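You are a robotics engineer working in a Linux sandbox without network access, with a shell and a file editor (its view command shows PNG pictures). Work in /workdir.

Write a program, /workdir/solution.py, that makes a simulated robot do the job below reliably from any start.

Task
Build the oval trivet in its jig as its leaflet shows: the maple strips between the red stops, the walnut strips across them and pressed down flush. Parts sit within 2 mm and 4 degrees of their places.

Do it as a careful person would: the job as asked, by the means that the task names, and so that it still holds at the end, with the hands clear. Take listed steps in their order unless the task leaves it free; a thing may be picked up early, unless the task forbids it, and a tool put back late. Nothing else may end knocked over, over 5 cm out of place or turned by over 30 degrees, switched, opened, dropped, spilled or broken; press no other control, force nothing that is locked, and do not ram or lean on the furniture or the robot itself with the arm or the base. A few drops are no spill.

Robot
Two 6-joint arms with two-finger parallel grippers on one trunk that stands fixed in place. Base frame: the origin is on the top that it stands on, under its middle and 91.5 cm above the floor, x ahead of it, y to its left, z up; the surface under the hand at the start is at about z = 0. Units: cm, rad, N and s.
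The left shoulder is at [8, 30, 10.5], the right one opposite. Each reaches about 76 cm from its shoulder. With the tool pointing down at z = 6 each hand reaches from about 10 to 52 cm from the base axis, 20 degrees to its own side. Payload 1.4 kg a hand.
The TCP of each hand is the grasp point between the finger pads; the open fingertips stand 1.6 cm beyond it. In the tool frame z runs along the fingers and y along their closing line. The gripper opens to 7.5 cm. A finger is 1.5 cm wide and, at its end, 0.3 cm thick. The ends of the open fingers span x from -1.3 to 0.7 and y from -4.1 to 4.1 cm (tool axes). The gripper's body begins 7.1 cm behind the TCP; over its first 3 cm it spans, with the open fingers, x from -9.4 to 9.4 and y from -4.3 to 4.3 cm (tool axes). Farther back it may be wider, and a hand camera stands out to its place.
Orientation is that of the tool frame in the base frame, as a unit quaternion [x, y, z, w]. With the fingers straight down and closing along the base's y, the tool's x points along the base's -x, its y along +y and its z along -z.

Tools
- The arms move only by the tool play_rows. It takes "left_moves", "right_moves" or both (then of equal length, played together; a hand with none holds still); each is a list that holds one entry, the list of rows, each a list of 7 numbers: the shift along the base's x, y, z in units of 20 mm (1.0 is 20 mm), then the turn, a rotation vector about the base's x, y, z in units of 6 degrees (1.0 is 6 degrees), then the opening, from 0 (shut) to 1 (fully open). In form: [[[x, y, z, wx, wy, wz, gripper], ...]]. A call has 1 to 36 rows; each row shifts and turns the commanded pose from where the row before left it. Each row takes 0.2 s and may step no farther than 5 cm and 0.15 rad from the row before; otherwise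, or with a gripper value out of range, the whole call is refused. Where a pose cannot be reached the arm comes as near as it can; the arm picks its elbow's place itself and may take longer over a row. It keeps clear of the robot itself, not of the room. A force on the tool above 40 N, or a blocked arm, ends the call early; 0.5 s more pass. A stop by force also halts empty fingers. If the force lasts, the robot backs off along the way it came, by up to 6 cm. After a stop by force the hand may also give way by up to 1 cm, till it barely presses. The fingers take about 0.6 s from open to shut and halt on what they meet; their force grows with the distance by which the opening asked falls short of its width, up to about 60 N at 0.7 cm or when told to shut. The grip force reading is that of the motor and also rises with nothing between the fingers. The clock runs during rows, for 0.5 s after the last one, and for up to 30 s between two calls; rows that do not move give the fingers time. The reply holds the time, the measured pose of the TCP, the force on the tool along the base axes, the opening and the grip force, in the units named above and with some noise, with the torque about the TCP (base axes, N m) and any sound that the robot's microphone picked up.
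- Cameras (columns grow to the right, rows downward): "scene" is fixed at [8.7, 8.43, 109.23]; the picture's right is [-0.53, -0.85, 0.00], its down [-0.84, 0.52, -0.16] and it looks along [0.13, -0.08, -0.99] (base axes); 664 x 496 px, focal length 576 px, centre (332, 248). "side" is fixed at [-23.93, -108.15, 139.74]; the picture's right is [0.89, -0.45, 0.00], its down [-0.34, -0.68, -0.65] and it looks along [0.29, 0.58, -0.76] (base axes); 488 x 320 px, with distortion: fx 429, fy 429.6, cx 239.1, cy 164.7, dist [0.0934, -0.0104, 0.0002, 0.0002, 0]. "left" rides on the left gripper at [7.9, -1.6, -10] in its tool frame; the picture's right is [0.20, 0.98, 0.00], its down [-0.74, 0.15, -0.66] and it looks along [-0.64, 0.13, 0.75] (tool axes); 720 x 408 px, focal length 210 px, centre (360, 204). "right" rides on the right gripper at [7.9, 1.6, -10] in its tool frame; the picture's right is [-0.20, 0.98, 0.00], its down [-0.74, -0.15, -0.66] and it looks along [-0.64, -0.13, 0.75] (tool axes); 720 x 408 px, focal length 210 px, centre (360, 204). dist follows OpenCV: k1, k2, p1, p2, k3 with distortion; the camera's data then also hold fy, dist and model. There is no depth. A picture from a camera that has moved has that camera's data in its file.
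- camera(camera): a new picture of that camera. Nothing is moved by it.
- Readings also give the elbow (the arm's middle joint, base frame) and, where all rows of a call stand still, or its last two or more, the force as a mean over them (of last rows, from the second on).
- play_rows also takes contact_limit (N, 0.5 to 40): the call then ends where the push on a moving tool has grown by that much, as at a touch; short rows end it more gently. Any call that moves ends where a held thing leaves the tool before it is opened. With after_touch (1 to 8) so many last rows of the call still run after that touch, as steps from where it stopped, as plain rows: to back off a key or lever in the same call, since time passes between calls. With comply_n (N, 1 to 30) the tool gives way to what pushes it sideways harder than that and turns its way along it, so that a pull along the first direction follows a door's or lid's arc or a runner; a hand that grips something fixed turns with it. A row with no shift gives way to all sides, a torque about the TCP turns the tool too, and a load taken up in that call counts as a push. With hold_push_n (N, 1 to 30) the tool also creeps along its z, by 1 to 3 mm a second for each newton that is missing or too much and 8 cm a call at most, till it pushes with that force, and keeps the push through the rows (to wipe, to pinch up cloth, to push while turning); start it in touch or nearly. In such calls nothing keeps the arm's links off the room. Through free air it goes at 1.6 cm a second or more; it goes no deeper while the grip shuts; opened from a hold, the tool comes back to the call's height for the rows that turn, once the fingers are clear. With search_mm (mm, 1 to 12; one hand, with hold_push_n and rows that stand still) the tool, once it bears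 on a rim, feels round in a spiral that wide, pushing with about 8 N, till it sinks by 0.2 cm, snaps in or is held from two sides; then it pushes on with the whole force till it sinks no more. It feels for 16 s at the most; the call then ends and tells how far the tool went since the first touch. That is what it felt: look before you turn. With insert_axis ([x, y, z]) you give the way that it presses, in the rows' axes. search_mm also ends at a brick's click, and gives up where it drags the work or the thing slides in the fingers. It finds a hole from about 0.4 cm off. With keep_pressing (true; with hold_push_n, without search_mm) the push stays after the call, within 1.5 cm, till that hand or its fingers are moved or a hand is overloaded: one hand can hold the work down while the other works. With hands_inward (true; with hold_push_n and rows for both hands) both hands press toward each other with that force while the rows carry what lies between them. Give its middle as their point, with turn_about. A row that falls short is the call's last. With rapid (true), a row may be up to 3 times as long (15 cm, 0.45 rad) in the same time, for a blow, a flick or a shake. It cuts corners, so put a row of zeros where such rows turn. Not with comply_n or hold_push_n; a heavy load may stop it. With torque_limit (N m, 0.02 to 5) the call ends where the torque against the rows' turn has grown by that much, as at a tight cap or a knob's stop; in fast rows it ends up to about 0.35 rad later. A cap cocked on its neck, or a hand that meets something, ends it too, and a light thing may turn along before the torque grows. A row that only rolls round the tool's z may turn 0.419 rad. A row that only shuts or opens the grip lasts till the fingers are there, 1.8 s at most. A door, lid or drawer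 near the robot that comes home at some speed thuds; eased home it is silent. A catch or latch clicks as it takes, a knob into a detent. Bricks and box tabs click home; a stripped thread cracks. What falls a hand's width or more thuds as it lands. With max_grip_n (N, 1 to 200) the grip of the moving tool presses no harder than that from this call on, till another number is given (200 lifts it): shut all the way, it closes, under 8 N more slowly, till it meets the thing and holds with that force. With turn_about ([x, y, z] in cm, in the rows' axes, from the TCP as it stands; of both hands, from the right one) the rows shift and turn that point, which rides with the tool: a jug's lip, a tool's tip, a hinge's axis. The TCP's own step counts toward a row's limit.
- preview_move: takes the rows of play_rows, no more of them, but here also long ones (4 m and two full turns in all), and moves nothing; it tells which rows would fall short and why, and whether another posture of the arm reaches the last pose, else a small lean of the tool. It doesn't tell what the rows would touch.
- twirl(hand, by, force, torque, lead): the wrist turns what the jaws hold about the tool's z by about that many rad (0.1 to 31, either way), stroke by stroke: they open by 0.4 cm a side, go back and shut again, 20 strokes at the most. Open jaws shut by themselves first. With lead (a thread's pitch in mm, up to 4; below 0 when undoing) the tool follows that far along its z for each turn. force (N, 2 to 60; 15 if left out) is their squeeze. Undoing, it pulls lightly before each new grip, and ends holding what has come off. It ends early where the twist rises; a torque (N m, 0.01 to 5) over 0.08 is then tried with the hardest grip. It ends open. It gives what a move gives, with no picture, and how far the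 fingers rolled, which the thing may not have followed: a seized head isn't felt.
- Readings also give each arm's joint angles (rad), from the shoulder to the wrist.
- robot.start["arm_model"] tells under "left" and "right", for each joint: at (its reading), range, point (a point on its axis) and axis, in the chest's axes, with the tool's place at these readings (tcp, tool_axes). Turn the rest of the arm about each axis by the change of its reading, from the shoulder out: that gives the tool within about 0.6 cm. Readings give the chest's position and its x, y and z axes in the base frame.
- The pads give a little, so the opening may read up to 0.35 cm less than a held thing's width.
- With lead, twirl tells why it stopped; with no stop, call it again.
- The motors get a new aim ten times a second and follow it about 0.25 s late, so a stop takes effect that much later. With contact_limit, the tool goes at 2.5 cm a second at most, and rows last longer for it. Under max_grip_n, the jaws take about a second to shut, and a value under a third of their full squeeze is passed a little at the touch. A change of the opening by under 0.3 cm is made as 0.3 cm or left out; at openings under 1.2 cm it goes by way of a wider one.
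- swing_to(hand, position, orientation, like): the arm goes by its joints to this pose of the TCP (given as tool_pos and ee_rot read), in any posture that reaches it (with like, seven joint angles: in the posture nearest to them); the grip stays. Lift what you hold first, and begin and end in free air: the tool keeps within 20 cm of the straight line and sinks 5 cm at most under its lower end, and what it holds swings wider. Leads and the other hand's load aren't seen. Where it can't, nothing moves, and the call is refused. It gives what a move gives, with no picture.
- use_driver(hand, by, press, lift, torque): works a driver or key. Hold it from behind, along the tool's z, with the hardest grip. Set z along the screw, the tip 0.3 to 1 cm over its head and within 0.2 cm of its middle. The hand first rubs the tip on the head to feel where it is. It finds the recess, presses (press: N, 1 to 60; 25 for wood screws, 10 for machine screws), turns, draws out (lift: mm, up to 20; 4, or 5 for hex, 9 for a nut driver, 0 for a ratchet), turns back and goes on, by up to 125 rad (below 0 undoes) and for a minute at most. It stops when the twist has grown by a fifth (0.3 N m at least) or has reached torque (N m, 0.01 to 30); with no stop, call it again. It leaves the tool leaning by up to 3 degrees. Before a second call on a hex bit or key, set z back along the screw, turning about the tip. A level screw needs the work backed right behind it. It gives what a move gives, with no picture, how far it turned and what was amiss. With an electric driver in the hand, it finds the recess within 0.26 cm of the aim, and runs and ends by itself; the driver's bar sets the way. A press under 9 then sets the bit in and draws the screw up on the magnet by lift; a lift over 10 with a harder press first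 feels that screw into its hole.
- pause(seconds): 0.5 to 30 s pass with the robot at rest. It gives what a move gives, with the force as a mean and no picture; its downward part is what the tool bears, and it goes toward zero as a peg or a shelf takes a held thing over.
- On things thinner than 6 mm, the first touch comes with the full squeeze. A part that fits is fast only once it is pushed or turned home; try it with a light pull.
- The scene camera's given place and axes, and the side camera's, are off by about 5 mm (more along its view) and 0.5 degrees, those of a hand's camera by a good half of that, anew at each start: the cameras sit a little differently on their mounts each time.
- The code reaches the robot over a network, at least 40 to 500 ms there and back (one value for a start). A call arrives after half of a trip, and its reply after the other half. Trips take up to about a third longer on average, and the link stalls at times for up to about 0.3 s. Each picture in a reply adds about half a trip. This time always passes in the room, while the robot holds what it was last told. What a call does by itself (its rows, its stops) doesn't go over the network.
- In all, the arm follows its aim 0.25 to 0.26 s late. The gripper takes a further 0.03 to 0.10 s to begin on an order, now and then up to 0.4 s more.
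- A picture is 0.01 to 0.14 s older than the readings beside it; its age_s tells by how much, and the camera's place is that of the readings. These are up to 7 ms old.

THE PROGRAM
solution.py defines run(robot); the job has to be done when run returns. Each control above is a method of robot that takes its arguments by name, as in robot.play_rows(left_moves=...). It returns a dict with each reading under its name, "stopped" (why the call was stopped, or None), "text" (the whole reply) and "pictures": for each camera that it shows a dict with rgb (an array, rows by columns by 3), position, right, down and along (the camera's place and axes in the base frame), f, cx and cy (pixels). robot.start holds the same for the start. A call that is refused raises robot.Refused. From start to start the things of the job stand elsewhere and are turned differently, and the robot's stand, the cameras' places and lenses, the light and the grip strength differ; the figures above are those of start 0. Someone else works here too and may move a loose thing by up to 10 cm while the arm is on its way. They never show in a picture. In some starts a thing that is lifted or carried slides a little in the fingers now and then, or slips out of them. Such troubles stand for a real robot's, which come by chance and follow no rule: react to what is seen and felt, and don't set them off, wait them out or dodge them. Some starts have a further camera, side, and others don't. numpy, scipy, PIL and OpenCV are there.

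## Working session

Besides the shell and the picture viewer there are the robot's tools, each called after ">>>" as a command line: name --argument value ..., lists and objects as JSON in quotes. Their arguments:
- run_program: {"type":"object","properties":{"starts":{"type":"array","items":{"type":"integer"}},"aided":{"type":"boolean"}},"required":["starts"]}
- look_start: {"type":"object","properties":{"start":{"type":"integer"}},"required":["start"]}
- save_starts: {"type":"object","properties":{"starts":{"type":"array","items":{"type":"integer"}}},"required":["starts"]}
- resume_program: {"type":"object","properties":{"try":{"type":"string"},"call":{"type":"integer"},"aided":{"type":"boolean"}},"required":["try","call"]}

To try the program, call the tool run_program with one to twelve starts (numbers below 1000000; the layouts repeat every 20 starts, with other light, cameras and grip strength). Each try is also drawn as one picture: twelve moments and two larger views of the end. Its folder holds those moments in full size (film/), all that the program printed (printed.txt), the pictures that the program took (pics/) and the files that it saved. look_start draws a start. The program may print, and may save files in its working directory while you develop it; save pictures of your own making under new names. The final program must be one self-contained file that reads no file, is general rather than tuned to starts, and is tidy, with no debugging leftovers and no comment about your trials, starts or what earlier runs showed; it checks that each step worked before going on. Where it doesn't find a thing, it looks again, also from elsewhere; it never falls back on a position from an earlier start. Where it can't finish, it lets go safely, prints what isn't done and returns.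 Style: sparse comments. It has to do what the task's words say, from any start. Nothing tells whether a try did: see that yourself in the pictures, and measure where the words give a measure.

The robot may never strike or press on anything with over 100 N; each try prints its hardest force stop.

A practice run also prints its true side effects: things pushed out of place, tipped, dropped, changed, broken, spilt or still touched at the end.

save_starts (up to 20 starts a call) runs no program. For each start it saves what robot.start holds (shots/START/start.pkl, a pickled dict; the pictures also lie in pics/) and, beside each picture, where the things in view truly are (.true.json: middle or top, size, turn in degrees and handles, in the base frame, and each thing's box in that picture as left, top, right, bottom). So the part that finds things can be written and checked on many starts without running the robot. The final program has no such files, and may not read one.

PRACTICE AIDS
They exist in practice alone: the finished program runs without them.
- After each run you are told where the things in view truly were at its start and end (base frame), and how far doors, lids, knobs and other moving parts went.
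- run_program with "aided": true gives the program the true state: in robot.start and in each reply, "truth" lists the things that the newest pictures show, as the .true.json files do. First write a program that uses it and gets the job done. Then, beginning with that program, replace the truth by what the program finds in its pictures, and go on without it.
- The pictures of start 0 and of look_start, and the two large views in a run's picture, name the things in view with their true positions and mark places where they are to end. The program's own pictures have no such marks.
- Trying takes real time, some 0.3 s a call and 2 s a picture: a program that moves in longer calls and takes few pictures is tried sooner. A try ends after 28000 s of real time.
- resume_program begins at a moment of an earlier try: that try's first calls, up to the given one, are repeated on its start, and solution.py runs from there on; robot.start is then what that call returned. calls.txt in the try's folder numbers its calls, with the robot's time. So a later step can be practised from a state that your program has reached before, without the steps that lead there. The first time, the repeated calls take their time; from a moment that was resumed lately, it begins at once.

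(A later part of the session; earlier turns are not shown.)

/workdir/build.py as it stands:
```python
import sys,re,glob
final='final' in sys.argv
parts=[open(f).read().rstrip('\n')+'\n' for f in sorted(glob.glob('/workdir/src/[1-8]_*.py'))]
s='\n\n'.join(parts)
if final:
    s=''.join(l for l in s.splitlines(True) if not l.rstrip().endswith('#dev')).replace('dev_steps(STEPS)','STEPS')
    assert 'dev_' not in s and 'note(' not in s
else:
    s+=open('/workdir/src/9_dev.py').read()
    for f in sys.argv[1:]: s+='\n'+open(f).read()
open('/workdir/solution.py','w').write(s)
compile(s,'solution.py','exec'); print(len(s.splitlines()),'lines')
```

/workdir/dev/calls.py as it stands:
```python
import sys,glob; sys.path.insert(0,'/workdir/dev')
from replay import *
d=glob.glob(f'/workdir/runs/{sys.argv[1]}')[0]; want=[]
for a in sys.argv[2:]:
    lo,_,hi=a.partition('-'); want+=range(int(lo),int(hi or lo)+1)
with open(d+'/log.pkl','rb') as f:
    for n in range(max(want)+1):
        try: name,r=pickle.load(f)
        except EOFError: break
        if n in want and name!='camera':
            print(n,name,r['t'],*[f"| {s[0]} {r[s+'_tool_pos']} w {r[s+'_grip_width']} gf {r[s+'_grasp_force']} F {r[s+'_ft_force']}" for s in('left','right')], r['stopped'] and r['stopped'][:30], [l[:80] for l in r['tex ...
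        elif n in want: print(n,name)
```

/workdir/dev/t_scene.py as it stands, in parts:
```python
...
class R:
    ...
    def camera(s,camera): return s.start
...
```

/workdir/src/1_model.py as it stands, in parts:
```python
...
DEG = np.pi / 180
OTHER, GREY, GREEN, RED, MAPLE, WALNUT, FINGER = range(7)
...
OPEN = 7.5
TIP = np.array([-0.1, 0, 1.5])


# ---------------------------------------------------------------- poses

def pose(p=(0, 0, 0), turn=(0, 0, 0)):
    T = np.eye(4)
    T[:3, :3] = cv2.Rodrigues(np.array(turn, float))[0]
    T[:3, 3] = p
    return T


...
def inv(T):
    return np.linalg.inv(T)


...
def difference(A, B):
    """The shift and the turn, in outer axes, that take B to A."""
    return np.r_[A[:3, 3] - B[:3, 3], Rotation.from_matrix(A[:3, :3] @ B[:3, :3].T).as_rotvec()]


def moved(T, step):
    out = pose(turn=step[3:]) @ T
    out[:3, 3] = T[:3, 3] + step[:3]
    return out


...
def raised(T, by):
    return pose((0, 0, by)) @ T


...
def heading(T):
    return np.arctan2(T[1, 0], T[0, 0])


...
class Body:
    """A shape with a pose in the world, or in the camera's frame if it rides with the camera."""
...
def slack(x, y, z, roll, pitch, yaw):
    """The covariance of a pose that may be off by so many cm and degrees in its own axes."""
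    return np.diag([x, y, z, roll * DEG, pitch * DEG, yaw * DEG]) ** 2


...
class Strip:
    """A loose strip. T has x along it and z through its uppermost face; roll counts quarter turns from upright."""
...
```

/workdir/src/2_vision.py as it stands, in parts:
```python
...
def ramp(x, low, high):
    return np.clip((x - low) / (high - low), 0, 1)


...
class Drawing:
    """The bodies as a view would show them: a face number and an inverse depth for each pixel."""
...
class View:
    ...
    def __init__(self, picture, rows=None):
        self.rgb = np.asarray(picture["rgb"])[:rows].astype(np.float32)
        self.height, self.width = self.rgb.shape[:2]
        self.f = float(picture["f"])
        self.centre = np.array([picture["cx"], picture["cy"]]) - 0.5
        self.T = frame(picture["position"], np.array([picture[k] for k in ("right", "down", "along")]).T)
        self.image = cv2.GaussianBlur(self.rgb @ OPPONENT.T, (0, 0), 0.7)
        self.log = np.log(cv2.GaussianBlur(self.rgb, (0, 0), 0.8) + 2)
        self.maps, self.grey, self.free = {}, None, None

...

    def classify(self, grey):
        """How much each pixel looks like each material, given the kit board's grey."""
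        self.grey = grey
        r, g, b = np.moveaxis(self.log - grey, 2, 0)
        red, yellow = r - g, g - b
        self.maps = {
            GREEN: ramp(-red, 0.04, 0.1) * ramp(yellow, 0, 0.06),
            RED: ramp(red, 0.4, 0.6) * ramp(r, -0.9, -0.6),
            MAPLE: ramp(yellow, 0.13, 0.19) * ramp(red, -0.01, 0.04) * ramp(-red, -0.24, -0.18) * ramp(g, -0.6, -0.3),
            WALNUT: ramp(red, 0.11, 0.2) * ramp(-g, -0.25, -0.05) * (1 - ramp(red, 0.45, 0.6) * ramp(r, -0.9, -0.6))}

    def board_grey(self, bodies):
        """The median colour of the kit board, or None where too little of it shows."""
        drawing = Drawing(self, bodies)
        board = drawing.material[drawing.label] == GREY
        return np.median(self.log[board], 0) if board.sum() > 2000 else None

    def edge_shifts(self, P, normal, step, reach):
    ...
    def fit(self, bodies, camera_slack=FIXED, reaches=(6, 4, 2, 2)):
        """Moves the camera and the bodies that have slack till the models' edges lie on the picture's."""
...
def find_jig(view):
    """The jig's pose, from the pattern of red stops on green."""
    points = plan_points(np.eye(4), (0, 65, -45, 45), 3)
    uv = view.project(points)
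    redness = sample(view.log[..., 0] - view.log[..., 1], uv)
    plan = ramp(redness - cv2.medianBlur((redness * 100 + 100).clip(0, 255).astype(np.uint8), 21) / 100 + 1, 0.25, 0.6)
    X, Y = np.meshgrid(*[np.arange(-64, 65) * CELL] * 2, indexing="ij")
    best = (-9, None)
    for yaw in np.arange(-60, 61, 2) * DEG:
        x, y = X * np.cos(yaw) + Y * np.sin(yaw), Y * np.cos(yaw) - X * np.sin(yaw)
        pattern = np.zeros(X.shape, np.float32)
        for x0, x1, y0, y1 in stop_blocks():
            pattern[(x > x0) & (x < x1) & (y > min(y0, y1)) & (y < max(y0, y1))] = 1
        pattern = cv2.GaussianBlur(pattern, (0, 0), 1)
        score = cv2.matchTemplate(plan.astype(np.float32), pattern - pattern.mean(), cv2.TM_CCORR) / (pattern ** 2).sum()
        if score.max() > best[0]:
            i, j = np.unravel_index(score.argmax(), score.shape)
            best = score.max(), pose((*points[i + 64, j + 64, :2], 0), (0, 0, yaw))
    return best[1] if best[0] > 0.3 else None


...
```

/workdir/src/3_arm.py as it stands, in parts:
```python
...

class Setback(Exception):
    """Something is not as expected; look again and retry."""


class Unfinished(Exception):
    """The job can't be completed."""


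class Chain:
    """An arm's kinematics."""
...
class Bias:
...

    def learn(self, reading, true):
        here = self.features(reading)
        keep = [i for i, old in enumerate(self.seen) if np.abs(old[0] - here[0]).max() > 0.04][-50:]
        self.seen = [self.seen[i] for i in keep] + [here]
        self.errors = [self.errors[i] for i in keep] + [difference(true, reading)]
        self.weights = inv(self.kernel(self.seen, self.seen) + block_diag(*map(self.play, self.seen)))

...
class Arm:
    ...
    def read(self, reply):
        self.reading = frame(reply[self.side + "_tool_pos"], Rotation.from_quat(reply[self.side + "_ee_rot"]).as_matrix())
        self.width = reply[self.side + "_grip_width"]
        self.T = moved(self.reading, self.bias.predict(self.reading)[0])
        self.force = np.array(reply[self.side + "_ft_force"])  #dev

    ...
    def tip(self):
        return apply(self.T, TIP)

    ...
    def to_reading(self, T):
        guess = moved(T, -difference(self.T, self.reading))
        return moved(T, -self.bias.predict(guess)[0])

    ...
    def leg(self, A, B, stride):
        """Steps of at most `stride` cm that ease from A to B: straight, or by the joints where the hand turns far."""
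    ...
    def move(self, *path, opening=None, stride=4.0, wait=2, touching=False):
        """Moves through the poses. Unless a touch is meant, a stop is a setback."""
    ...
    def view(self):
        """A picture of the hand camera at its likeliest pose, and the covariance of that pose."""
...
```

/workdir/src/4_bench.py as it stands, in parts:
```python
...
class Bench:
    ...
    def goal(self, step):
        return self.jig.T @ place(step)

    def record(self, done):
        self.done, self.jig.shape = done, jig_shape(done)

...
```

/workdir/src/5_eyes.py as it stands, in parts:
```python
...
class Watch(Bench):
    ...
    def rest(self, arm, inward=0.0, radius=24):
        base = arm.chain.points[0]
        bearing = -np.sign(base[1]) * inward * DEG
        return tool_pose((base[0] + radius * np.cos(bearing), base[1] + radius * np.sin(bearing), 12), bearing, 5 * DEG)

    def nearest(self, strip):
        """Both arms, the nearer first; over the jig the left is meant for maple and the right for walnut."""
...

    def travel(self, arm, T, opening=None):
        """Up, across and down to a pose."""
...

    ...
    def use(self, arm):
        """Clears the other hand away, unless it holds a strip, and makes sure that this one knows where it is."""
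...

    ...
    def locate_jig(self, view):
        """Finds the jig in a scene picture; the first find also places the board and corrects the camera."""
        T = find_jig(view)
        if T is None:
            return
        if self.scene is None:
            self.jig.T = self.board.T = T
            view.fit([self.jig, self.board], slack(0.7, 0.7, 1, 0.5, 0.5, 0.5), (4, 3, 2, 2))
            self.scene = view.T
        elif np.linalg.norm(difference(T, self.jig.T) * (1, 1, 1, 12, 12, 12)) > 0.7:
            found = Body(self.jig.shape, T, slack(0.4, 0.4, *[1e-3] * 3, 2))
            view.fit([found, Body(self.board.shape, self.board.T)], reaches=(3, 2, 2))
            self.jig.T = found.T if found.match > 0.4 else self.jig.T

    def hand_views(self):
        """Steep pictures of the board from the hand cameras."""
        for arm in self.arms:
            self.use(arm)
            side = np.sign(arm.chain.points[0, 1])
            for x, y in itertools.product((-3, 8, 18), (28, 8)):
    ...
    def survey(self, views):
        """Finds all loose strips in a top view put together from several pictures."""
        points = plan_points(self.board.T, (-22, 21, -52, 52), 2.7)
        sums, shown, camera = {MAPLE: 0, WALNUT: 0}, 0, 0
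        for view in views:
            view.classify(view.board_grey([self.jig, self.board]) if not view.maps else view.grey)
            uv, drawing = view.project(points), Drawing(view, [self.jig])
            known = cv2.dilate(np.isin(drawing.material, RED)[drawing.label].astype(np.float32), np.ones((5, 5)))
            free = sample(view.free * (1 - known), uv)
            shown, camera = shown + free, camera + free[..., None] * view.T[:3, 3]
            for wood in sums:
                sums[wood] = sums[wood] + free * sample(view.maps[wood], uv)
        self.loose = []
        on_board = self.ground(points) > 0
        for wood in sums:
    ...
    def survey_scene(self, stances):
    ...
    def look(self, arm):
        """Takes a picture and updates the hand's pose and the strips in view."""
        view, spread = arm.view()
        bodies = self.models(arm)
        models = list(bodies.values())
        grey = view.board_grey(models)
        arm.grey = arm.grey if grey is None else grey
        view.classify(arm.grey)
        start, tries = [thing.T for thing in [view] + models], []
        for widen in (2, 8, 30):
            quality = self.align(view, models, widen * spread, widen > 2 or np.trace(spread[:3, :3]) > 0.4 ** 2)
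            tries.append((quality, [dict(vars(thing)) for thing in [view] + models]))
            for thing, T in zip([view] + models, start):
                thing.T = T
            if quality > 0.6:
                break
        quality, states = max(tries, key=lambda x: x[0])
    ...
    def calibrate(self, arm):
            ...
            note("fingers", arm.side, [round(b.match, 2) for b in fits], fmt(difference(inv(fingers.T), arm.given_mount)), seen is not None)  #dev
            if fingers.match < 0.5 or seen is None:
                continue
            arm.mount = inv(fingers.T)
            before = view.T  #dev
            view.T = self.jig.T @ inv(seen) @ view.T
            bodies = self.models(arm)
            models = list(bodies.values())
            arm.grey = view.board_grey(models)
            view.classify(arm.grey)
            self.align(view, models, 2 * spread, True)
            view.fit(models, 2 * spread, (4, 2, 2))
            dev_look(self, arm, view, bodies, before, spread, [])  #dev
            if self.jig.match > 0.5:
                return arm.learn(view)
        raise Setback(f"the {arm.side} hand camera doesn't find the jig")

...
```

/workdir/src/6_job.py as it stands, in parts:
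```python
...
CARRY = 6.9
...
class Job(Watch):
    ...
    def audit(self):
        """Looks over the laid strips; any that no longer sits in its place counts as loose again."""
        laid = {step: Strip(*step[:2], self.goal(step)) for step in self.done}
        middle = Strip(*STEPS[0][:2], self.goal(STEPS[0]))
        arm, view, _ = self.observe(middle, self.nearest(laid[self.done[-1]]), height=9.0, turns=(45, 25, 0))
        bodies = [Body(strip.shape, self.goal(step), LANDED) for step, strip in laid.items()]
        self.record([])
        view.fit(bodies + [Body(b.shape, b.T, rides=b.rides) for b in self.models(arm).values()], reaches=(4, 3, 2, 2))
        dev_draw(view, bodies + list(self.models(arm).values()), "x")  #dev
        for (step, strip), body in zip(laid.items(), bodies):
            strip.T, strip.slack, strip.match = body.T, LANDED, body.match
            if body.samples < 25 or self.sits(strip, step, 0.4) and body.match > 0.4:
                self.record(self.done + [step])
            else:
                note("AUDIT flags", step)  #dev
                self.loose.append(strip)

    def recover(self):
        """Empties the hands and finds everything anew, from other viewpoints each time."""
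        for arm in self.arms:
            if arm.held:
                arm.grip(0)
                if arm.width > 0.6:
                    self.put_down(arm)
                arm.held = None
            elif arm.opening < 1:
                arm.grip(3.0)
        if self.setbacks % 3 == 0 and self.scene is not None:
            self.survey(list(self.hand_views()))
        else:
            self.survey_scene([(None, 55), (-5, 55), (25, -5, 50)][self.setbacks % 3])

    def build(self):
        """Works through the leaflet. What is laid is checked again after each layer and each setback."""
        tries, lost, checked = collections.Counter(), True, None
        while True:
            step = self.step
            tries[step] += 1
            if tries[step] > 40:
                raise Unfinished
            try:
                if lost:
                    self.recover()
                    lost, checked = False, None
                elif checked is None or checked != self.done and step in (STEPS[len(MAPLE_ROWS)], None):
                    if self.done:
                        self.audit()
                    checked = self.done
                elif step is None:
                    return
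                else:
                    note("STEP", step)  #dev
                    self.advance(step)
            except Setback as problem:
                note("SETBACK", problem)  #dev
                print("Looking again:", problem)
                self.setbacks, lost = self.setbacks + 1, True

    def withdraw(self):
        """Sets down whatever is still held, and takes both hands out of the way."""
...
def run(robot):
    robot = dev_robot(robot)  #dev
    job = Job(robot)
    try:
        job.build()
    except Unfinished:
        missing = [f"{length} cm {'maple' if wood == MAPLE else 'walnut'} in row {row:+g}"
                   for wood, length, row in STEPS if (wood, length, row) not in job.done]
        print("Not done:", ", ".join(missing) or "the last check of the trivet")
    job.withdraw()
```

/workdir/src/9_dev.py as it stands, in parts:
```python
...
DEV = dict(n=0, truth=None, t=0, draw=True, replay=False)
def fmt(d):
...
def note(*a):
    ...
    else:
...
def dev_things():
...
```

```bash
cd /workdir && grep -l AUDIT runs/*/log.txt; grep -h -A1 "left the tool; .*\[\]" runs/013_start1/log.txt runs/016_start8/log.txt | cut -c1-100; python3 - <<'E'
from dev.sub import sub
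# exceptions go first
sub('src/3_arm.py','''class Setback(Exception):
    """Something is not as expected; look again and retry."""


class Unfinished(Exception):
    """The job can't be completed."""


''','')
sub('src/1_model.py','''TIP = np.array([-0.1, 0, 1.5])

''','''TIP = np.array([-0.1, 0, 1.5])


class Setback(Exception):
    """Something is not as expected; look again and retry."""

''')
sub('src/2_vision.py','''    def classify(self, grey):
        """How much each pixel looks like each material, given the kit board's grey."""
        self.grey = grey
        r, g, b''','''    def classify(self, bodies, grey=None):
        """Maps how much each pixel looks like each material. The kit board's grey sets the white balance."""
        drawing = Drawing(self, bodies)
        board = drawing.material[drawing.label] == GREY
        if board.sum() > (200 if grey is None else 2000):
            grey = np.median(self.log[board], 0)
        elif grey is None:
            raise Setback("the kit board can't be seen")
        r, g, b''')
sub('src/2_vision.py','''            RED: ramp(red, 0.4, 0.6) * ramp(r, -0.9, -0.6),
            MAPLE: ramp(yellow, 0.13, 0.19) * ramp(red, -0.01, 0.04) * ramp(-red, -0.24, -0.18) * ramp(g, -0.6, -0.3),
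            WALNUT: ramp(red, 0.11, 0.2) * ramp(-g, -0.25, -0.05) * (1 - ramp(red, 0.45, 0.6) * ramp(r, -0.9, -0.6))}

    def board_grey(self, bodies):
        """The median colour of the kit board, or None where too little of it shows."""
        drawing = Drawing(self, bodies)
        board = drawing.material[drawing.label] == GREY
        return np.median(self.log[board], 0) if board.sum() > 2000 else None
''','''            RED: ramp(red, 0.4, 0.6) * ramp(r, -0.9, -0.6),
            MAPLE: ramp(yellow, 0.13, 0.19) * ramp(red, -0.01, 0.04) * ramp(-red, -0.24, -0.18) * ramp(g, -0.6, -0.3),
            WALNUT: ramp(red, 0.11, 0.2) * ramp(-g, -0.25, -0.05) * (1 - ramp(red, 0.45, 0.6) * ramp(r, -0.9, -0.6))}
        return grey
''')
sub('src/2_vision.py','''self.maps, self.grey, self.free = {}, None, None''','''self.maps, self.free = {}, None''')
sub('src/2_vision.py','''(y > min(y0, y1)) & (y < max(y0, y1))''','''(y > y0) & (y < y1)''')
sub('src/5_eyes.py','''            view.classify(view.board_grey([self.jig, self.board]) if not view.maps else view.grey)
''','''            if not view.maps:
                view.classify([self.jig, self.board])
''')
sub('src/5_eyes.py','''        grey = view.board_grey(models)
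        arm.grey = arm.grey if grey is None else grey
        view.classify(arm.grey)
''','''        arm.grey = view.classify(models, arm.grey)
''')
sub('src/5_eyes.py','''            arm.grey = view.board_grey(models)
            view.classify(arm.grey)
''','''            arm.grey = view.classify(models)
''')
sub('src/5_eyes.py','''        """Finds the jig in a scene picture; the first find also places the board and corrects the camera."""
        T = find_jig(view)
        if T is None:
            return
        if self.scene is None:
            self.jig.T = self.board.T = T
            view.fit([self.jig, self.board], slack(0.7, 0.7, 1, 0.5, 0.5, 0.5), (4, 3, 2, 2))
            self.scene = view.T
        elif np.linalg.norm(difference(T, self.jig.T) * (1, 1, 1, 12, 12, 12)) > 0.7:
            found = Body(self.jig.shape, T, slack(0.4, 0.4, *[1e-3] * 3, 2))
            view.fit([found, Body(self.board.shape, self.board.T)], reaches=(3, 2, 2))
            self.jig.T = found.T if found.match > 0.4 else self.jig.T

    def hand_views(self):
        """Steep pictures of the board from the hand cameras."""
        for arm in self.arms:
            self.use(arm)
''','''        """Finds the jig in a scene picture; the first find also corrects the camera's pose."""
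        T = find_jig(view)
        if T is None:
            return
        if self.jig.T is None:
            self.jig.T = self.board.T = T
        if self.scene is None:
            view.T = self.jig.T @ inv(T) @ view.T
            view.fit([self.jig, self.board], slack(0.7, 0.7, 1, 0.5, 0.5, 0.5), (4, 3, 2, 2))
            self.scene = view.T
        elif np.linalg.norm(difference(T, self.jig.T) * (1, 1, 1, 12, 12, 12)) > 0.7:
            found = Body(self.jig.shape, T, slack(0.4, 0.4, *[1e-3] * 3, 2))
            view.fit([found, Body(self.board.shape, self.board.T)], reaches=(3, 2, 2))
            note("jig moved?", fmt(difference(found.T, self.jig.T)), round(found.match, 2))  #dev
            if found.match > 0.3:
                self.jig.T = found.T
                for arm in self.arms:
                    arm.bias.forget()

    def seek_jig(self):
        """Looks for the jig with the hand cameras."""
        for inward, arm in itertools.product((45, 20), self.arms):
            self.travel(arm, raised(self.rest(arm, inward, 26), 3), OPEN)
            self.jig.T = self.board.T = find_jig(arm.view()[0])
            if self.jig.T is not None:
                return
        raise Setback("the jig was not found")

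    def hand_views(self):
        """Steep pictures of the board from the hand cameras."""
        if self.jig.T is None:
            self.seek_jig()
        for arm in self.arms:
            arm.bias.forget()
            self.use(arm)
''')
sub('src/3_arm.py','''    def learn(self, reading, true):''','''    def forget(self):
        self.seen, self.errors = [], []

    def learn(self, reading, true):''')
sub('src/6_job.py','''        if self.setbacks % 3 == 0 and self.scene is not None:
            self.survey(list(self.hand_views()))
        else:
            self.survey_scene([(None, 55), (-5, 55), (25, -5, 50)][self.setbacks % 3])
''','''        if self.setbacks % 3 == 0 and self.setbacks:
            self.survey(list(self.hand_views()))
        else:
            self.survey_scene([(None, 55), (-5, 55), (25, -5, 50)][self.setbacks % 3])
''')
sub('src/6_job.py','''        """Looks over the laid strips; any that no longer sits in its place counts as loose again."""
        laid = {step: Strip(*step[:2], self.goal(step)) for step in self.done}
''','''        """Looks over the uppermost layer; any strip that no longer sits in its place counts as loose again."""
        top = WALNUT if any(step[0] == WALNUT for step in self.done) else MAPLE
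        laid = {step: Strip(*step[:2], self.goal(step)) for step in self.done if step[0] == top}
''')
sub('src/6_job.py','''self.nearest(laid[self.done[-1]])''','''self.nearest(list(laid.values())[-1])''')
sub('src/6_job.py','''        self.record([])
''','''        self.record([step for step in self.done if step not in laid])
''')
sub('src/6_job.py','''        tries, lost, checked = collections.Counter(), True, None
        while True:
            step = self.step
            tries[step] += 1
            if tries[step] > 40:
                raise Unfinished
            try:''','''        tries, lost, checked = collections.Counter(), True, None
        while tries[self.step] < 40:
            step = self.step
            tries[step] += 1
            try:''')
sub('src/6_job.py','''                elif step is None:
                    return
''','''                elif step is None:
                    return True
''')
sub('src/6_job.py','''                self.setbacks, lost = self.setbacks + 1, True
''','''                self.setbacks, lost = self.setbacks + 1, True
        return False
''')
sub('src/6_job.py','''    try:
        job.build()
    except Unfinished:
''','''    if not job.build():
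''')
E
cat > dev/x_drop.py <<'E'
_carry = Job.carry
def carry(self, arm, T):
    d = DEV.setdefault('dropped', set()); rng = DEV.setdefault('rng', np.random.default_rng(int(abs(self.jig.T[0, 3]) * 1e4)))
    step = self.step
    if step not in d and T[2, 3] > 3:
        d.add(step)
        if rng.random() < 0.55:
            here = arm.T @ arm.hold
            level = pose((*here[:2, 3], max(CARRY, here[2, 3] + 1.5)), (0, 0, heading(here)))
            path = [raised(arm.T, 1.0), level @ inv(arm.hold), raised(T, CARRY - T[2, 3]) @ inv(arm.hold)]
            goals = [moved(arm.to_reading(P), arm.lead) for P in path]
            legs = [arm.leg(A, B, 3.0) for A, B in zip([arm.sent] + goals, goals)]
            steps = sum(legs, []); n = len(steps) - len(legs[2]) + int(rng.uniform(0.15, 1.1) * len(legs[2]))
            steps = (steps + [np.zeros(6)] * 5)[:n + 3]
            rows = [[*map(float, s / ([2] * 3 + [6 * DEG] * 3)), 0.0 if i < n else 0.3] for i, s in enumerate(steps)]
            reply = self.robot.play_rows(**{arm.side + "_moves": [rows]})
            arm.read(reply); arm.sent = moved(arm.reading, arm.lead)
            arm.move(opening=2.3, wait=3, touching=True)
            arm.move(raised(arm.T, 3), touching=True)
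            note("INJECTED DROP", step, n, "of", len(sum(legs, [])), arm.tip.round(1))
            raise Setback("injected")
    return _carry(self, arm, T)
Job.carry = carry
_survey = dev_survey
def dev_survey(job):
    _survey(job)
    things = dev_things(); jig = [t for t in things if "jig" in t["name"]]
    if jig:
        c = np.array(jig[0]["centre"]) * (1, 1, 0)
        note("   truth", *(f"{t['name'].split()[0][0]}{t['name'].split()[2][0]}:{(np.array(t['centre']) - c).round(1)}@{t['yaw']:.0f}/{t['tilt']}" for t in things if "strip" in t["name"] and (t['tilt'] or abs(t['yaw'] + 45) != 45 or min(abs(t['centre'][2] - z) for z in (2.1, 3.5)) > .05)))
E
python3 build.py dev/x_drop.py
```

```text
262 STOPPED right stopped in row 11 (right hand): the held thing left the tool; the commanded pose i
262 SETBACK stopped in row 11 (right hand): the held thing left the tool; the commanded pose is now 
--
228 STOPPED right stopped in row 13 (right hand): the held thing left the tool; the commanded pose i
228 SETBACK stopped in row 13 (right hand): the held thing left the tool; the commanded pose is now 
1564 lines
```

>>> run_program --starts '[20,22,25,26]' --aided true

```text
start 20: the program ran to its end; ended at 1513 s after 672 calls; force stops 0; side effects: none; picture: runs/019_start20/film.png
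truly, at the start (base frame, cm): short notched maple strip middle [23.8, 21.0, 2.1], turned 0.0 degrees; medium notched maple strip middle [31.7, 31.7, 2.1], turned 168.0 degrees; long notched maple strip middle [31.0, 12.2, 2.1], turned 0.0 degrees; medium notched maple strip middle [32.0, 16.6, 2.1], turned 0.0 degrees; short notched maple strip middle [36.0, 25.4, 2.1], turned 0.0 degrees; short notched walnut strip middle [23.5, -31.0, 2.1], turned 0.0 degrees; medium notched walnut strip middle [29.0, -22.2, 2.1], turned 0.0 degrees; long notched walnut strip middle [31.0, -39.8, 2.1], turned 0.0 degrees; long notched walnut strip middle [32.5, -26.6, 2.1], turned 0.0 degrees; medium notched walnut strip middle [34.0, -35.4, 2.1], turned 0.0 degrees; short notched walnut strip middle [38.0, -31.0, 2.1], turned 0.0 degrees; trivet leaflet middle [58.1, -25.0, 13.3], turned -90.0 degrees; featherboard leaflet middle [58.1, 19.0, 13.3], turned -90.0 degrees; grey kit board middle [31.0, -5.0, 0.6], turned -90.0 degrees; trivet jig middle [27.5, -5.0, 2.2], turned -90.0 degrees; ear defenders middle [53.0, -56.6, 4.1], turned -90.0 degrees
truly, at the end (base frame, cm): short notched maple strip middle [34.3, -5.0, 3.5], turned -90.0 degrees; medium notched maple strip middle [24.1, -5.0, 3.5], turned 90.0 degrees; long notched maple strip middle [27.5, -5.0, 3.5], turned -90.0 degrees; medium notched maple strip middle [30.9, -5.0, 3.5], turned -90.0 degrees; short notched maple strip middle [20.7, -5.0, 3.5], turned -90.0 degrees; short notched walnut strip middle [27.5, -13.5, 3.5], turned 180.0 degrees; medium notched walnut strip middle [27.5, 0.1, 3.5], turned 0.0 degrees; long notched walnut strip middle [27.5, -6.7, 3.5], turned 0.0 degrees; long notched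 walnut strip middle [27.5, -3.3, 3.5], turned 0.0 degrees; medium notched walnut strip middle [27.5, -10.1, 3.5], turned 0.0 degrees; short notched walnut strip middle [27.5, 3.5, 3.5], turned 0.0 degrees; trivet leaflet middle [58.1, -25.0, 13.3], turned -90.0 degrees; trivet jig middle [27.5, -5.0, 2.2], turned -90.0 degrees; grey kit board middle [31.0, -5.0, 0.6], turned -90.0 degrees; featherboard leaflet middle [58.1, 19.0, 13.3], turned -90.0 degrees; ear defenders middle [53.0, -56.6, 4.1], turned -90.0 degrees
Looking again: injected
Looking again: injected
Looking again: injected
Looking again: injected
Looking again: the strip is not where it was seen
Looking again: the strip is not where it was seen
Looking again: the strip is not where it was seen
Looking again: the strip is not where it was seen
Looking again: the strip isn't between the fingers
Looking again: the strip has moved
Looking again: the strip is not where it was seen
Looking again: the strip isn't between the fingers
Looking again: the strip is not where it was seen
Looking again: injected
Looking again: the strip was not found

start 22: the program ran to its end; ended at 1239 s after 496 calls; force stops 2, the hardest at 40 N; side effects: none; picture: runs/019_start22/film.png
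truly, at the start (base frame, cm): short notched maple strip middle [28.8, 16.0, 2.1], turned 0.0 degrees; medium notched maple strip middle [36.0, 24.8, 2.1], turned 0.0 degrees; long notched maple strip middle [36.0, 7.2, 2.1], turned 0.0 degrees; medium notched maple strip middle [37.0, 11.6, 2.1], turned 0.0 degrees; short notched maple strip middle [41.0, 20.4, 2.1], turned 0.0 degrees; short notched walnut strip middle [28.5, -36.0, 2.1], turned 0.0 degrees; medium notched walnut strip middle [34.0, -27.2, 2.1], turned 0.0 degrees; long notched walnut strip middle [36.0, -44.8, 2.1], turned 0.0 degrees; long notched walnut strip middle [37.5, -31.6, 2.1], turned 0.0 degrees; medium notched walnut strip middle [39.0, -40.4, 2.1], turned 0.0 degrees; short notched walnut strip middle [43.0, -36.0, 2.1], turned 0.0 degrees; trivet leaflet middle [63.3, -30.9, 13.3], turned -92.0 degrees; grey kit board middle [36.0, -10.0, 0.6], turned -90.0 degrees; trivet jig middle [32.5, -10.0, 2.2], turned -90.0 degrees; featherboard leaflet middle [63.1, 14.0, 13.3], turned -90.0 degrees; ear defenders middle [58.0, -61.6, 4.1], turned -90.0 degrees
truly, at the end (base frame, cm): short notched maple strip middle [39.3, -10.0, 3.5], turned -90.0 degrees; medium notched maple strip middle [29.1, -10.0, 3.5], turned -90.0 degrees; long notched maple strip middle [32.5, -10.0, 3.5], turned -90.0 degrees; medium notched maple strip middle [35.9, -10.0, 3.5], turned -90.0 degrees; short notched maple strip middle [25.7, -10.0, 3.5], turned -90.0 degrees; short notched walnut strip middle [28.5, -36.0, 2.1], turned 0.0 degrees; medium notched walnut strip middle [34.0, -27.2, 2.1], turned 0.0 degrees; long notched walnut strip middle [36.0, -44.8, 2.1], turned 0.0 degrees; long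 notched walnut strip middle [46.7, -7.2, 2.1], turned -91.0 degrees; medium notched walnut strip middle [39.0, -40.4, 2.1], turned 0.0 degrees; short notched walnut strip middle [43.0, -36.0, 2.1], turned 0.0 degrees; grey kit board middle [36.0, -10.0, 0.6], turned -90.0 degrees; trivet jig middle [32.5, -10.0, 2.2], turned -90.0 degrees; featherboard leaflet middle [63.1, 14.0, 13.3], turned -90.0 degrees; trivet leaflet middle [63.3, -30.9, 13.3], turned -92.0 degrees; ear defenders middle [58.0, -61.6, 4.1], turned -90.0 degrees
Looking again: injected
Looking again: out of reach
Looking again: injected
Looking again: injected
Looking again: the strip has moved
Looking again: the strip has moved
Looking again: the strip has moved
Looking again: the strip has moved
Looking again: the strip has moved
Looking again: the strip is not where it was seen
Looking again: the strip is not where it was seen
Looking again: the strip has moved
Looking again: the strip has moved
Looking again: the strip is not where it was seen
Looking again: the strip isn't between the fingers
Looking again: out of reach
Looking again: stopped in row 2 (left hand): the force on the tool passed its limit at 40 N (the readings are from after the stop); the commanded pose is now the measured one
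Not done: 20.0 cm walnut in row +0.5, 20.0 cm walnut in row -0.5, 17.2 cm walnut in row +1.5, 17.2 cm walnut in row -1.5, 10.6 cm walnut in row +2.5, 10.6 cm walnut in row -2.5
The left hand can't withdraw: stopped in row 1 (left hand): the force on the tool passed its limit at 40 N (the readings are from after the stop); the commanded pose is now the measured one

start 25: the program ran to its end; ended at 1529 s after 626 calls; force stops 0; side effects: none; picture: runs/019_start25/film.png
truly, at the start (base frame, cm): short notched maple strip middle [28.8, 31.0, 2.1], turned 0.0 degrees; medium notched maple strip middle [33.0, 41.2, 2.1], turned 7.0 degrees; long notched maple strip middle [36.0, 22.2, 2.1], turned 0.0 degrees; medium notched maple strip middle [37.0, 26.6, 2.1], turned 0.0 degrees; short notched maple strip middle [41.0, 35.4, 2.1], turned 0.0 degrees; short notched walnut strip middle [28.5, -21.0, 2.1], turned 0.0 degrees; medium notched walnut strip middle [34.0, -12.2, 2.1], turned 0.0 degrees; long notched walnut strip middle [36.0, -29.8, 2.1], turned 0.0 degrees; long notched walnut strip middle [35.7, -16.0, 2.1], turned 176.0 degrees; medium notched walnut strip middle [39.0, -25.4, 2.1], turned 0.0 degrees; short notched walnut strip middle [43.0, -21.0, 2.1], turned 0.0 degrees; featherboard leaflet middle [63.1, 29.0, 13.3], turned -90.0 degrees; ear defenders middle [58.0, -46.6, 4.1], turned -90.0 degrees; trivet leaflet middle [63.1, -15.0, 13.3], turned -90.0 degrees; grey kit board middle [36.0, 5.0, 0.6], turned -90.0 degrees; trivet jig middle [32.5, 5.0, 2.2], turned -90.0 degrees
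truly, at the end (base frame, cm): short notched maple strip middle [39.3, 5.0, 3.5], turned 90.0 degrees; medium notched maple strip middle [29.1, 5.0, 3.5], turned -90.0 degrees; long notched maple strip middle [32.5, 5.0, 3.5], turned -90.0 degrees; medium notched maple strip middle [35.9, 5.0, 3.5], turned -90.0 degrees; short notched maple strip middle [25.7, 5.0, 3.5], turned -90.0 degrees; short notched walnut strip middle [28.5, -21.0, 2.1], turned 0.0 degrees; medium notched walnut strip middle [34.0, -12.2, 2.1], turned 0.0 degrees; long notched walnut strip middle [32.5, 3.0, 4.1], turned 0.0 degrees; long notched walnut strip middle [32.5, 6.7, 3.5], turned -180.0 degrees; medium notched walnut strip middle [39.0, -25.4, 2.1], turned 0.0 degrees; short notched walnut strip middle [43.0, -21.0, 2.1], turned 0.0 degrees; trivet jig middle [32.5, 5.0, 2.2], turned -90.0 degrees; grey kit board middle [36.0, 5.0, 0.6], turned -90.0 degrees; steel bench weight middle [32.0, -59.1, 10.1], turned -90.0 degrees; dowel box lid middle [32.0, -59.1, 6.8], turned -96.0 degrees; dowel box middle [32.0, -59.1, 3.0], turned -96.0 degrees
Looking again: injected
Looking again: injected
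Looking again: injected
Looking again: injected
Looking again: injected
Looking again: injected
Looking again: the strip is not where it was seen
Looking again: the strip is not where it was seen
Looking again: the strip is not where it was seen
Looking again: the strip is not where it was seen
Looking again: out of reach
Looking again: the strip is not where it was seen
Looking again: the strip is not where it was seen
Looking again: the strip has moved
Looking again: the strip is not where it was seen
Looking again: the strip is not where it was seen
Looking again: the strip is not where it was seen
Looking again: the strip is not where it was seen
Looking again: the strip is not where it was seen
Looking again: out of reach
Not done: 20.0 cm walnut in row -0.5, 17.2 cm walnut in row +1.5, 17.2 cm walnut in row -1.5, 10.6 cm walnut in row +2.5, 10.6 cm walnut in row -2.5

start 26: the program ran to its end; ended at 1402 s after 669 calls; force stops 4, the hardest at 50 N; side effects: none; picture: runs/019_start26/film.png
truly, at the start (base frame, cm): short notched maple strip middle [28.8, 26.0, 2.1], turned 0.0 degrees; medium notched maple strip middle [36.0, 34.8, 2.1], turned 0.0 degrees; long notched maple strip middle [36.0, 17.2, 2.1], turned 0.0 degrees; medium notched maple strip middle [37.0, 21.6, 2.1], turned 0.0 degrees; short notched maple strip middle [41.0, 30.4, 2.1], turned 0.0 degrees; short notched walnut strip middle [28.5, -26.0, 2.1], turned 0.0 degrees; medium notched walnut strip middle [34.0, -17.2, 2.1], turned 0.0 degrees; long notched walnut strip middle [34.8, -37.2, 2.1], turned -171.0 degrees; long notched walnut strip middle [37.5, -21.6, 2.1], turned 0.0 degrees; medium notched walnut strip middle [39.0, -30.4, 2.1],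 turned 0.0 degrees; short notched walnut strip middle [43.0, -26.0, 2.1], turned 0.0 degrees; featherboard leaflet middle [63.1, 24.0, 13.3], turned -90.0 degrees; trivet leaflet middle [63.1, -20.0, 13.3], turned -90.0 degrees; ear defenders middle [58.0, -51.6, 4.1], turned -90.0 degrees; grey kit board middle [36.0, 0.0, 0.6], turned -90.0 degrees; trivet jig middle [32.5, 0.0, 2.2], turned -90.0 degrees
truly, at the end (base frame, cm): short notched maple strip middle [39.3, 0.0, 3.5], turned -90.0 degrees; medium notched maple strip middle [29.1, 0.0, 3.5], turned -90.0 degrees; long notched maple strip middle [32.5, 0.0, 3.5], turned -90.0 degrees; medium notched maple strip middle [35.9, 0.1, 3.5], turned -90.0 degrees; short notched maple strip middle [25.7, 0.0, 3.5], turned -90.0 degrees; short notched walnut strip middle [32.5, -8.5, 3.5], turned 0.0 degrees; medium notched walnut strip middle [32.5, 5.1, 3.5], turned 0.0 degrees; long notched walnut strip middle [32.5, -1.7, 3.5], turned 0.0 degrees; long notched walnut strip middle [32.5, 1.7, 3.5], turned 0.0 degrees; medium notched walnut strip middle [32.5, -5.1, 3.5], turned 0.0 degrees; short notched walnut strip middle [32.5, 8.5, 3.5], turned 0.0 degrees; trivet jig middle [32.5, 0.0, 2.2], turned -90.0 degrees; grey kit board middle [36.0, 0.0, 0.6], turned -90.0 degrees; featherboard leaflet middle [63.1, 24.0, 13.3], turned -90.0 degrees; trivet leaflet middle [63.1, -20.0, 13.3], turned -90.0 degrees; steel bench weight middle [32.0, -64.1, 10.1], turned -90.0 degrees
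Looking again: injected
Looking again: injected
Looking again: injected
Looking again: injected
Looking again: injected
Looking again: stopped in row 3 (right hand): the force on the tool passed its limit at 44 N (the readings are from after the stop); the commanded pose is now the measured one
Looking again: stopped in row 3 (right hand): the force on the tool passed its limit at 43 N (the readings are from after the stop); the commanded pose is now the measured one
Looking again: stopped in row 3 (right hand): the force on the tool passed its limit at 50 N (the readings are from after the stop); the commanded pose is now the measured one
Looking again: out of reach
Looking again: stopped in row 4 (right hand): the force on the tool passed its limit at 43 N (the readings are from after the stop); the commanded pose is now the measured one
Looking again: the strip isn't between the fingers
Looking again: out of reach
Looking again: injected
Looking again: the strip has moved
Looking again: out of reach
Looking again: out of reach
Looking again: out of reach
```

```bash
cd /workdir && cat > dev/brief.sh <<'E'
#!/bin/bash
# brief.sh RUN from to
awk -v a=${2:-0} -v b=${3:-99999} '$1>=a && $1<=b' runs/$1/log.txt | grep -v "look [lr]\|slid?\|take error\|hover miss\|  first\|pitches\|  width\|fingers [lr]" | awk '!(/sits\?/ && prev ~ /sits\?/) {print} {prev=$0}' | sed -e 's/; the commanded.*//' -e 's/ 20.0:\[ *3\.[3-7] *-34[^@]*@-\?0//; s/ 17.2:\[ *1\.[3-7] *-17[^@]*@-\?0//; s/ 17.2:\[ *6\.[3-7] *-30[^@]*@-\?0//; s/ 10.6:\[ *10\.[3-7] *-2[56][^@]*@-\?0//; s/ 10.6:\[ *-[34]\.[0-9 ] *-2[56][^@]*@-\?0//' | cut -c1-${4:-190}
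E
chmod +x dev/brief.sh; grep -n "INJECTED\|SETBACK\|put down" runs/019_start22/log.txt | cut -c1-120 | head -40; grep -A1 "survey kit" runs/019_start22/log.txt | grep truth | uniq -f1 | cut -c1-200
```

```text
46: 39 INJECTED DROP (4, 21.2, 1) 9 of 29 [37.8  8.4 10. ]
47: 39 SETBACK injected
49: 45 SETBACK out of reach
158:136 INJECTED DROP (4, 14.2, -2) 8 of 29 [40.7 16.1  9.9]
159:136 SETBACK injected
217:183 INJECTED DROP (5, 20.0, 0.5) 18 of 17 [30.8 -6.5  9.8]
218:183 SETBACK injected
242:205 SETBACK the strip has moved
260:222 SETBACK the strip has moved
295:260 SETBACK the strip has moved
313:274 SETBACK the strip has moved
335:296 SETBACK the strip has moved
364:330 SETBACK the strip is not where it was seen
378:342 SETBACK the strip is not where it was seen
396:359 SETBACK the strip has moved
429:395 SETBACK the strip has moved
443:407 SETBACK the strip is not where it was seen
465:427 SETBACK the strip isn't between the fingers
512:481 put down at [46.2 -5.5  2.1] -90
525:494 SETBACK out of reach
527:495 SETBACK stopped in row 2 (left hand): the force on the tool passed its limit at 40 N (the readings are from afte
  4    truth
 55    truth mm:[ 5.  19.8  2.1]@-7/0
143    truth sm:[ 8.7 28.7  2.1]@-4/0
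190    truth lw:[0.3 1.9 4.8]@0/55
214    truth lw:[0.4 1.9 4.7]@0/48
456    truth lw:[0.3 1.1 5. ]@-21/90
```

```bash
cd /workdir && dev/brief.sh 019_start22 39 56; echo ...; dev/brief.sh 019_start22 183 260; echo ...;  dev/brief.sh 019_start22 420 500 230; ls runs/019_start22/ov | sed -n '/^19/,/^21/p' | tr '\n' ' '
```

```text
 39 INJECTED DROP (4, 21.2, 1) 9 of 29 [37.8  8.4 10. ]
 39 SETBACK injected
 45 STOPPED right None ['right hand out of reach, approached as far as the arm can: row 13 (row 13: the arm would meet the other arm; short by 0.4 cm and 0.017 rad)']
 45 SETBACK out of reach
 55 survey kit [32.23 -8.48] 0 21.2:[ 3.5 34.5  2.1]@0 21.2:[ 5.  19.8  2.1]@-6 14.2:[ 8.3 30.2  2.1]@0 14.2:[-3.7 25.7  2.1]@0 20.0:[  5.  -21.5   2.1]@0
 55    truth mm:[ 5.  19.8  2.1]@-7/0
...
183 INJECTED DROP (5, 20.0, 0.5) 18 of 17 [30.8 -6.5  9.8]
183 SETBACK injected
190 survey kit [32.15 -8.28] 0 20.0:[0.4 1.9 5.3]@0
190    truth lw:[0.3 1.9 4.8]@0/55
193   sits? [-0.02 -0.01 -0.03  0.01  0.02] 0.91 TRUE [0. 0. 0.] yaw -90.0 tilt 0
193 STEP (5, 20.0, 0.5)
196   rolls 0:0.40/154/0.68=-0.33 0:0.12/219/0.81=-0.64 0:0.51/231/0.94=-0.04 1:0.30/169/0.88=-0.34 2:0.32/242/0.89=-0.33 3:0.56/163/0.92=0.00 0:0.23/188/0.94=-0.45 0:0.47/220/0.94=-0.17 0:0
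198   rolls 0:0.37/151/0.65=-0.31 0:0.16/220/0.81=-0.52 0:0.51/221/0.93=-0.00 1:0.27/192/0.84=-0.43 2:0.29/238/0.89=-0.30 3:0.52/176/0.89=-0.01 0:0.50/204/0.93=-0.14 0:0.34/219/0.94=-0.19 0:
199 take right [1.48 0.00 -0.15 | 0.0 0.0 0.0] [1.   0.15]
205 SETBACK the strip has moved
214 survey kit [32.17 -8.32] 0 20.0:[0.4 1.9 5.3]@0
214    truth lw:[0.4 1.9 4.7]@0/48
217   sits? [ 0.02 -0.03 -0.   -0.04  0.07] 0.88 TRUE [-0. -0.  0.] yaw -90.0 tilt 0
217 STEP (5, 20.0, 0.5)
220   rolls 0:0.30/130/0.72=-0.48 0:0.23/201/0.88=-0.46 0:0.50/224/0.94=-0.00 1:0.37/167/0.91=-0.25 2:0.36/233/0.90=-0.25 3:0.39/151/0.92=-0.26 0:0.43/157/0.97=-0.30 0:0.48/198/0.95=-0.17 0:
220   sits? [ 0.36 -0.32 -0.02  2.73  1.34] 0.54 TRUE [0.4 0.2 1.2] yaw 0.0 tilt 48
220 take right [-2.03 0.00 0.03 | 0.0 -20.0 0.0] [1. 1.]
222 SETBACK the strip has moved
252 survey kit [32.17 -8.34] 0 20.0:[  3.2 -34.9   2.1]@0 20.0:[0.6 1.3 5.3]@2 17.2:[  6.2 -30.4   2.1]@0
252    truth lw:[0.4 1.9 4.7]@0/48
255   sits? [ 0.02 -0.03 -0.01 -0.01  0.05] 0.86 TRUE [0. 0. 0.] yaw -90.0 tilt 0
255 STEP (5, 20.0, 0.5)
258   rolls 0:0.28/139/0.68=-0.46 0:0.13/208/0.82=-0.60 0:0.46/222/0.95=-0.00 1:0.34/173/0.89=-0.27 2:0.34/240/0.89=-0.27 3:0.47/174/0.86=-0.17 0:0.37/138/0.96=-0.34 0:0.52/208/0.96=-0.07 0:
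258   sits? [ 0.41 -0.31  0.06  2.4   1.21] 0.22 TRUE [0.4 0.2 1.2] yaw 0.0 tilt 48
258 take right [-2.03 0.00 0.03 | 0.0 -20.0 0.0] [1. 1.]
260 SETBACK the strip has moved
...
422   rolls 0:0.31/138/0.71=-0.36 0:0.09/188/0.84=-0.53 0:0.45/222/0.93=0.00 1:0.27/171/0.89=-0.29 2:0.28/218/0.91=-0.28 3:0.37/164/0.88=-0.17 0:0.40/158/0.96=-0.21 0:0.47/203/0.95=-0.08 0:0.45/222/0.93=-0.00 1:0.27/171/0.89=-0.29
422   sits? [ 0.29 -0.18 -0.16  2.16  2.01] 0.33 TRUE [0.4 0.2 1.2] yaw 0.0 tilt 48
422 take right [-8.78 0.00 0.11 | 0.0 -10.0 0.0] [1. 1.]
427 SETBACK the strip isn't between the fingers
456 survey kit [32.2  -8.29] 0 20.0:[1.  1.7 5.3]@-24
456    truth lw:[0.3 1.1 5. ]@-21/90
459   sits? [ 0.   -0.02 -0.01  0.    0.01] 0.89 TRUE [ 0. -0.  0.] yaw -90.0 tilt 0
459 STEP (5, 20.0, 0.5)
462   rolls 0:0.52/265/0.93=-0.50 1:0.34/269/0.86=-0.91 2:0.26/272/0.88=-0.98 3:0.83/279/0.96=0.00 0:0.52/265/0.93=-0.50 1:0.37/270/0.87=-0.87 2:0.26/272/0.88=-0.98 3:0.83/279/0.96=-0.00
464   rolls 0:0.55/262/0.93=-0.43 1:0.29/265/0.85=-0.93 2:0.25/272/0.85=-0.99 3:0.80/273/0.96=-0.00 0:0.55/262/0.93=-0.43 1:0.30/264/0.86=-0.93 2:0.25/272/0.85=-0.99 3:0.80/273/0.96=0.00
465 take right [1.48 0.00 -0.15 | 0.0 0.0 0.0] [1. 1.]
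473   offered [0.76, 0.75, 0.75] 0.75 0.89 [0.02 -0.20 -0.44 | -0.2 -1.5 0.4]
473 take left [-5.61 0.00 -0.22 | 0.0 -20.0 0.0] [1. 1.]
481 put down at [46.2 -5.5  2.1] -90
489 STEP (5, 20.0, 0.5)
492   rolls 0:0.90/260/0.91=0.00 1:0.28/266/0.80=-1.10 2:0.64/274/0.86=-0.57 3:0.40/266/0.88=-0.94
492   sits? [14.21 -8.92 11.08 -1.4  -1.4 ] 0.9 TRUE [14.2  1.1 -1.4] yaw -91.0 tilt 0
492 take left [-5.43 0.00 0.03 | 0.0 -20.0 0.0] [1. 1.]
494 STOPPED left None ['left hand out of reach, approached as far as the arm can: row 19 (row 19: joint 4 at its end (1 is at the shoulder); short by 0.4 cm and 0.017 rad)']
494 SETBACK out of reach
495 STOPPED left stopped in row 2 (left hand): the force on the tool passed its limit at 40 N (the readings are from after the stop)
495 SETBACK stopped in row 2 (left hand): the force on the tool passed its limit at 40 N (the readings are from after the stop)
496 STOPPED left stopped in row 1 (left hand): the force on the tool passed its limit at 40 N (the readings are from after the stop)
496 cpu 217
190_plan.png 193_left.jpg 193_x.jpg 196_right.jpg 196_x.jpg 198_right.jpg 198_x.jpg 201_right.jpg 203_right.jpg 205_right.jpg 214_plan.png 
```

```bash
cd /workdir && cat view/ov.py; python3 view/ov.py runs/019_start22 196 201 205; python3 dev/calls.py 019_start22 492-496 | cut -c1-330
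```

```text
import sys,glob; sys.path.insert(0,'/workdir')
from view.mont import mont
import cv2
d=sys.argv[1]; d=glob.glob(f'/workdir/runs/{int(d):03d}_*')[0] if d.isdigit() else d
ims=[]
for n in sys.argv[2:]:
    f=sorted(glob.glob(f'{d}/ov/{int(n):03d}_*'))[0]; im=cv2.imread(f); ims.append(im[:, 130:950] if f.endswith('jpg') else im)
mont(ims,'/workdir/view/r.png',2,1,1)
492 camera
493 play_rows 1231.9 | l [30.03, 27.81, 13.59] w 2.41 gf 0.1 F [1.2, 0.5, 0.2] | r [30.3, -31.91, 13.6] w 7.51 gf 0.0 F [2.0, 1.1, 0.7] None []
494 play_rows 1236.4 | l [50.7, -5.89, 12.95] w 3.22 gf 0.8 F [-13.0, 11.3, 8.3] | r [30.29, -31.92, 13.59] w 7.51 gf 0.1 F [1.4, 0.1, 0.1] None []
495 play_rows 1237.4 | l [50.51, -5.65, 10.91] w 3.22 gf 0.0 F [-14.6, 10.8, -9.7] | r [30.3, -31.91, 13.59] w 7.51 gf 0.0 F [0.9, -1.0, 0.4] stopped in row 2 (left hand):  []
496 play_rows 1238.5 | l [49.04, -4.55, 6.89] w 3.22 gf 0.1 F [-14.6, 11.2, -4.7] | r [30.3, -31.92, 13.59] w 7.51 gf 0.1 F [1.0, 0.7, 0.2] stopped in row 1 (left hand):  []
```

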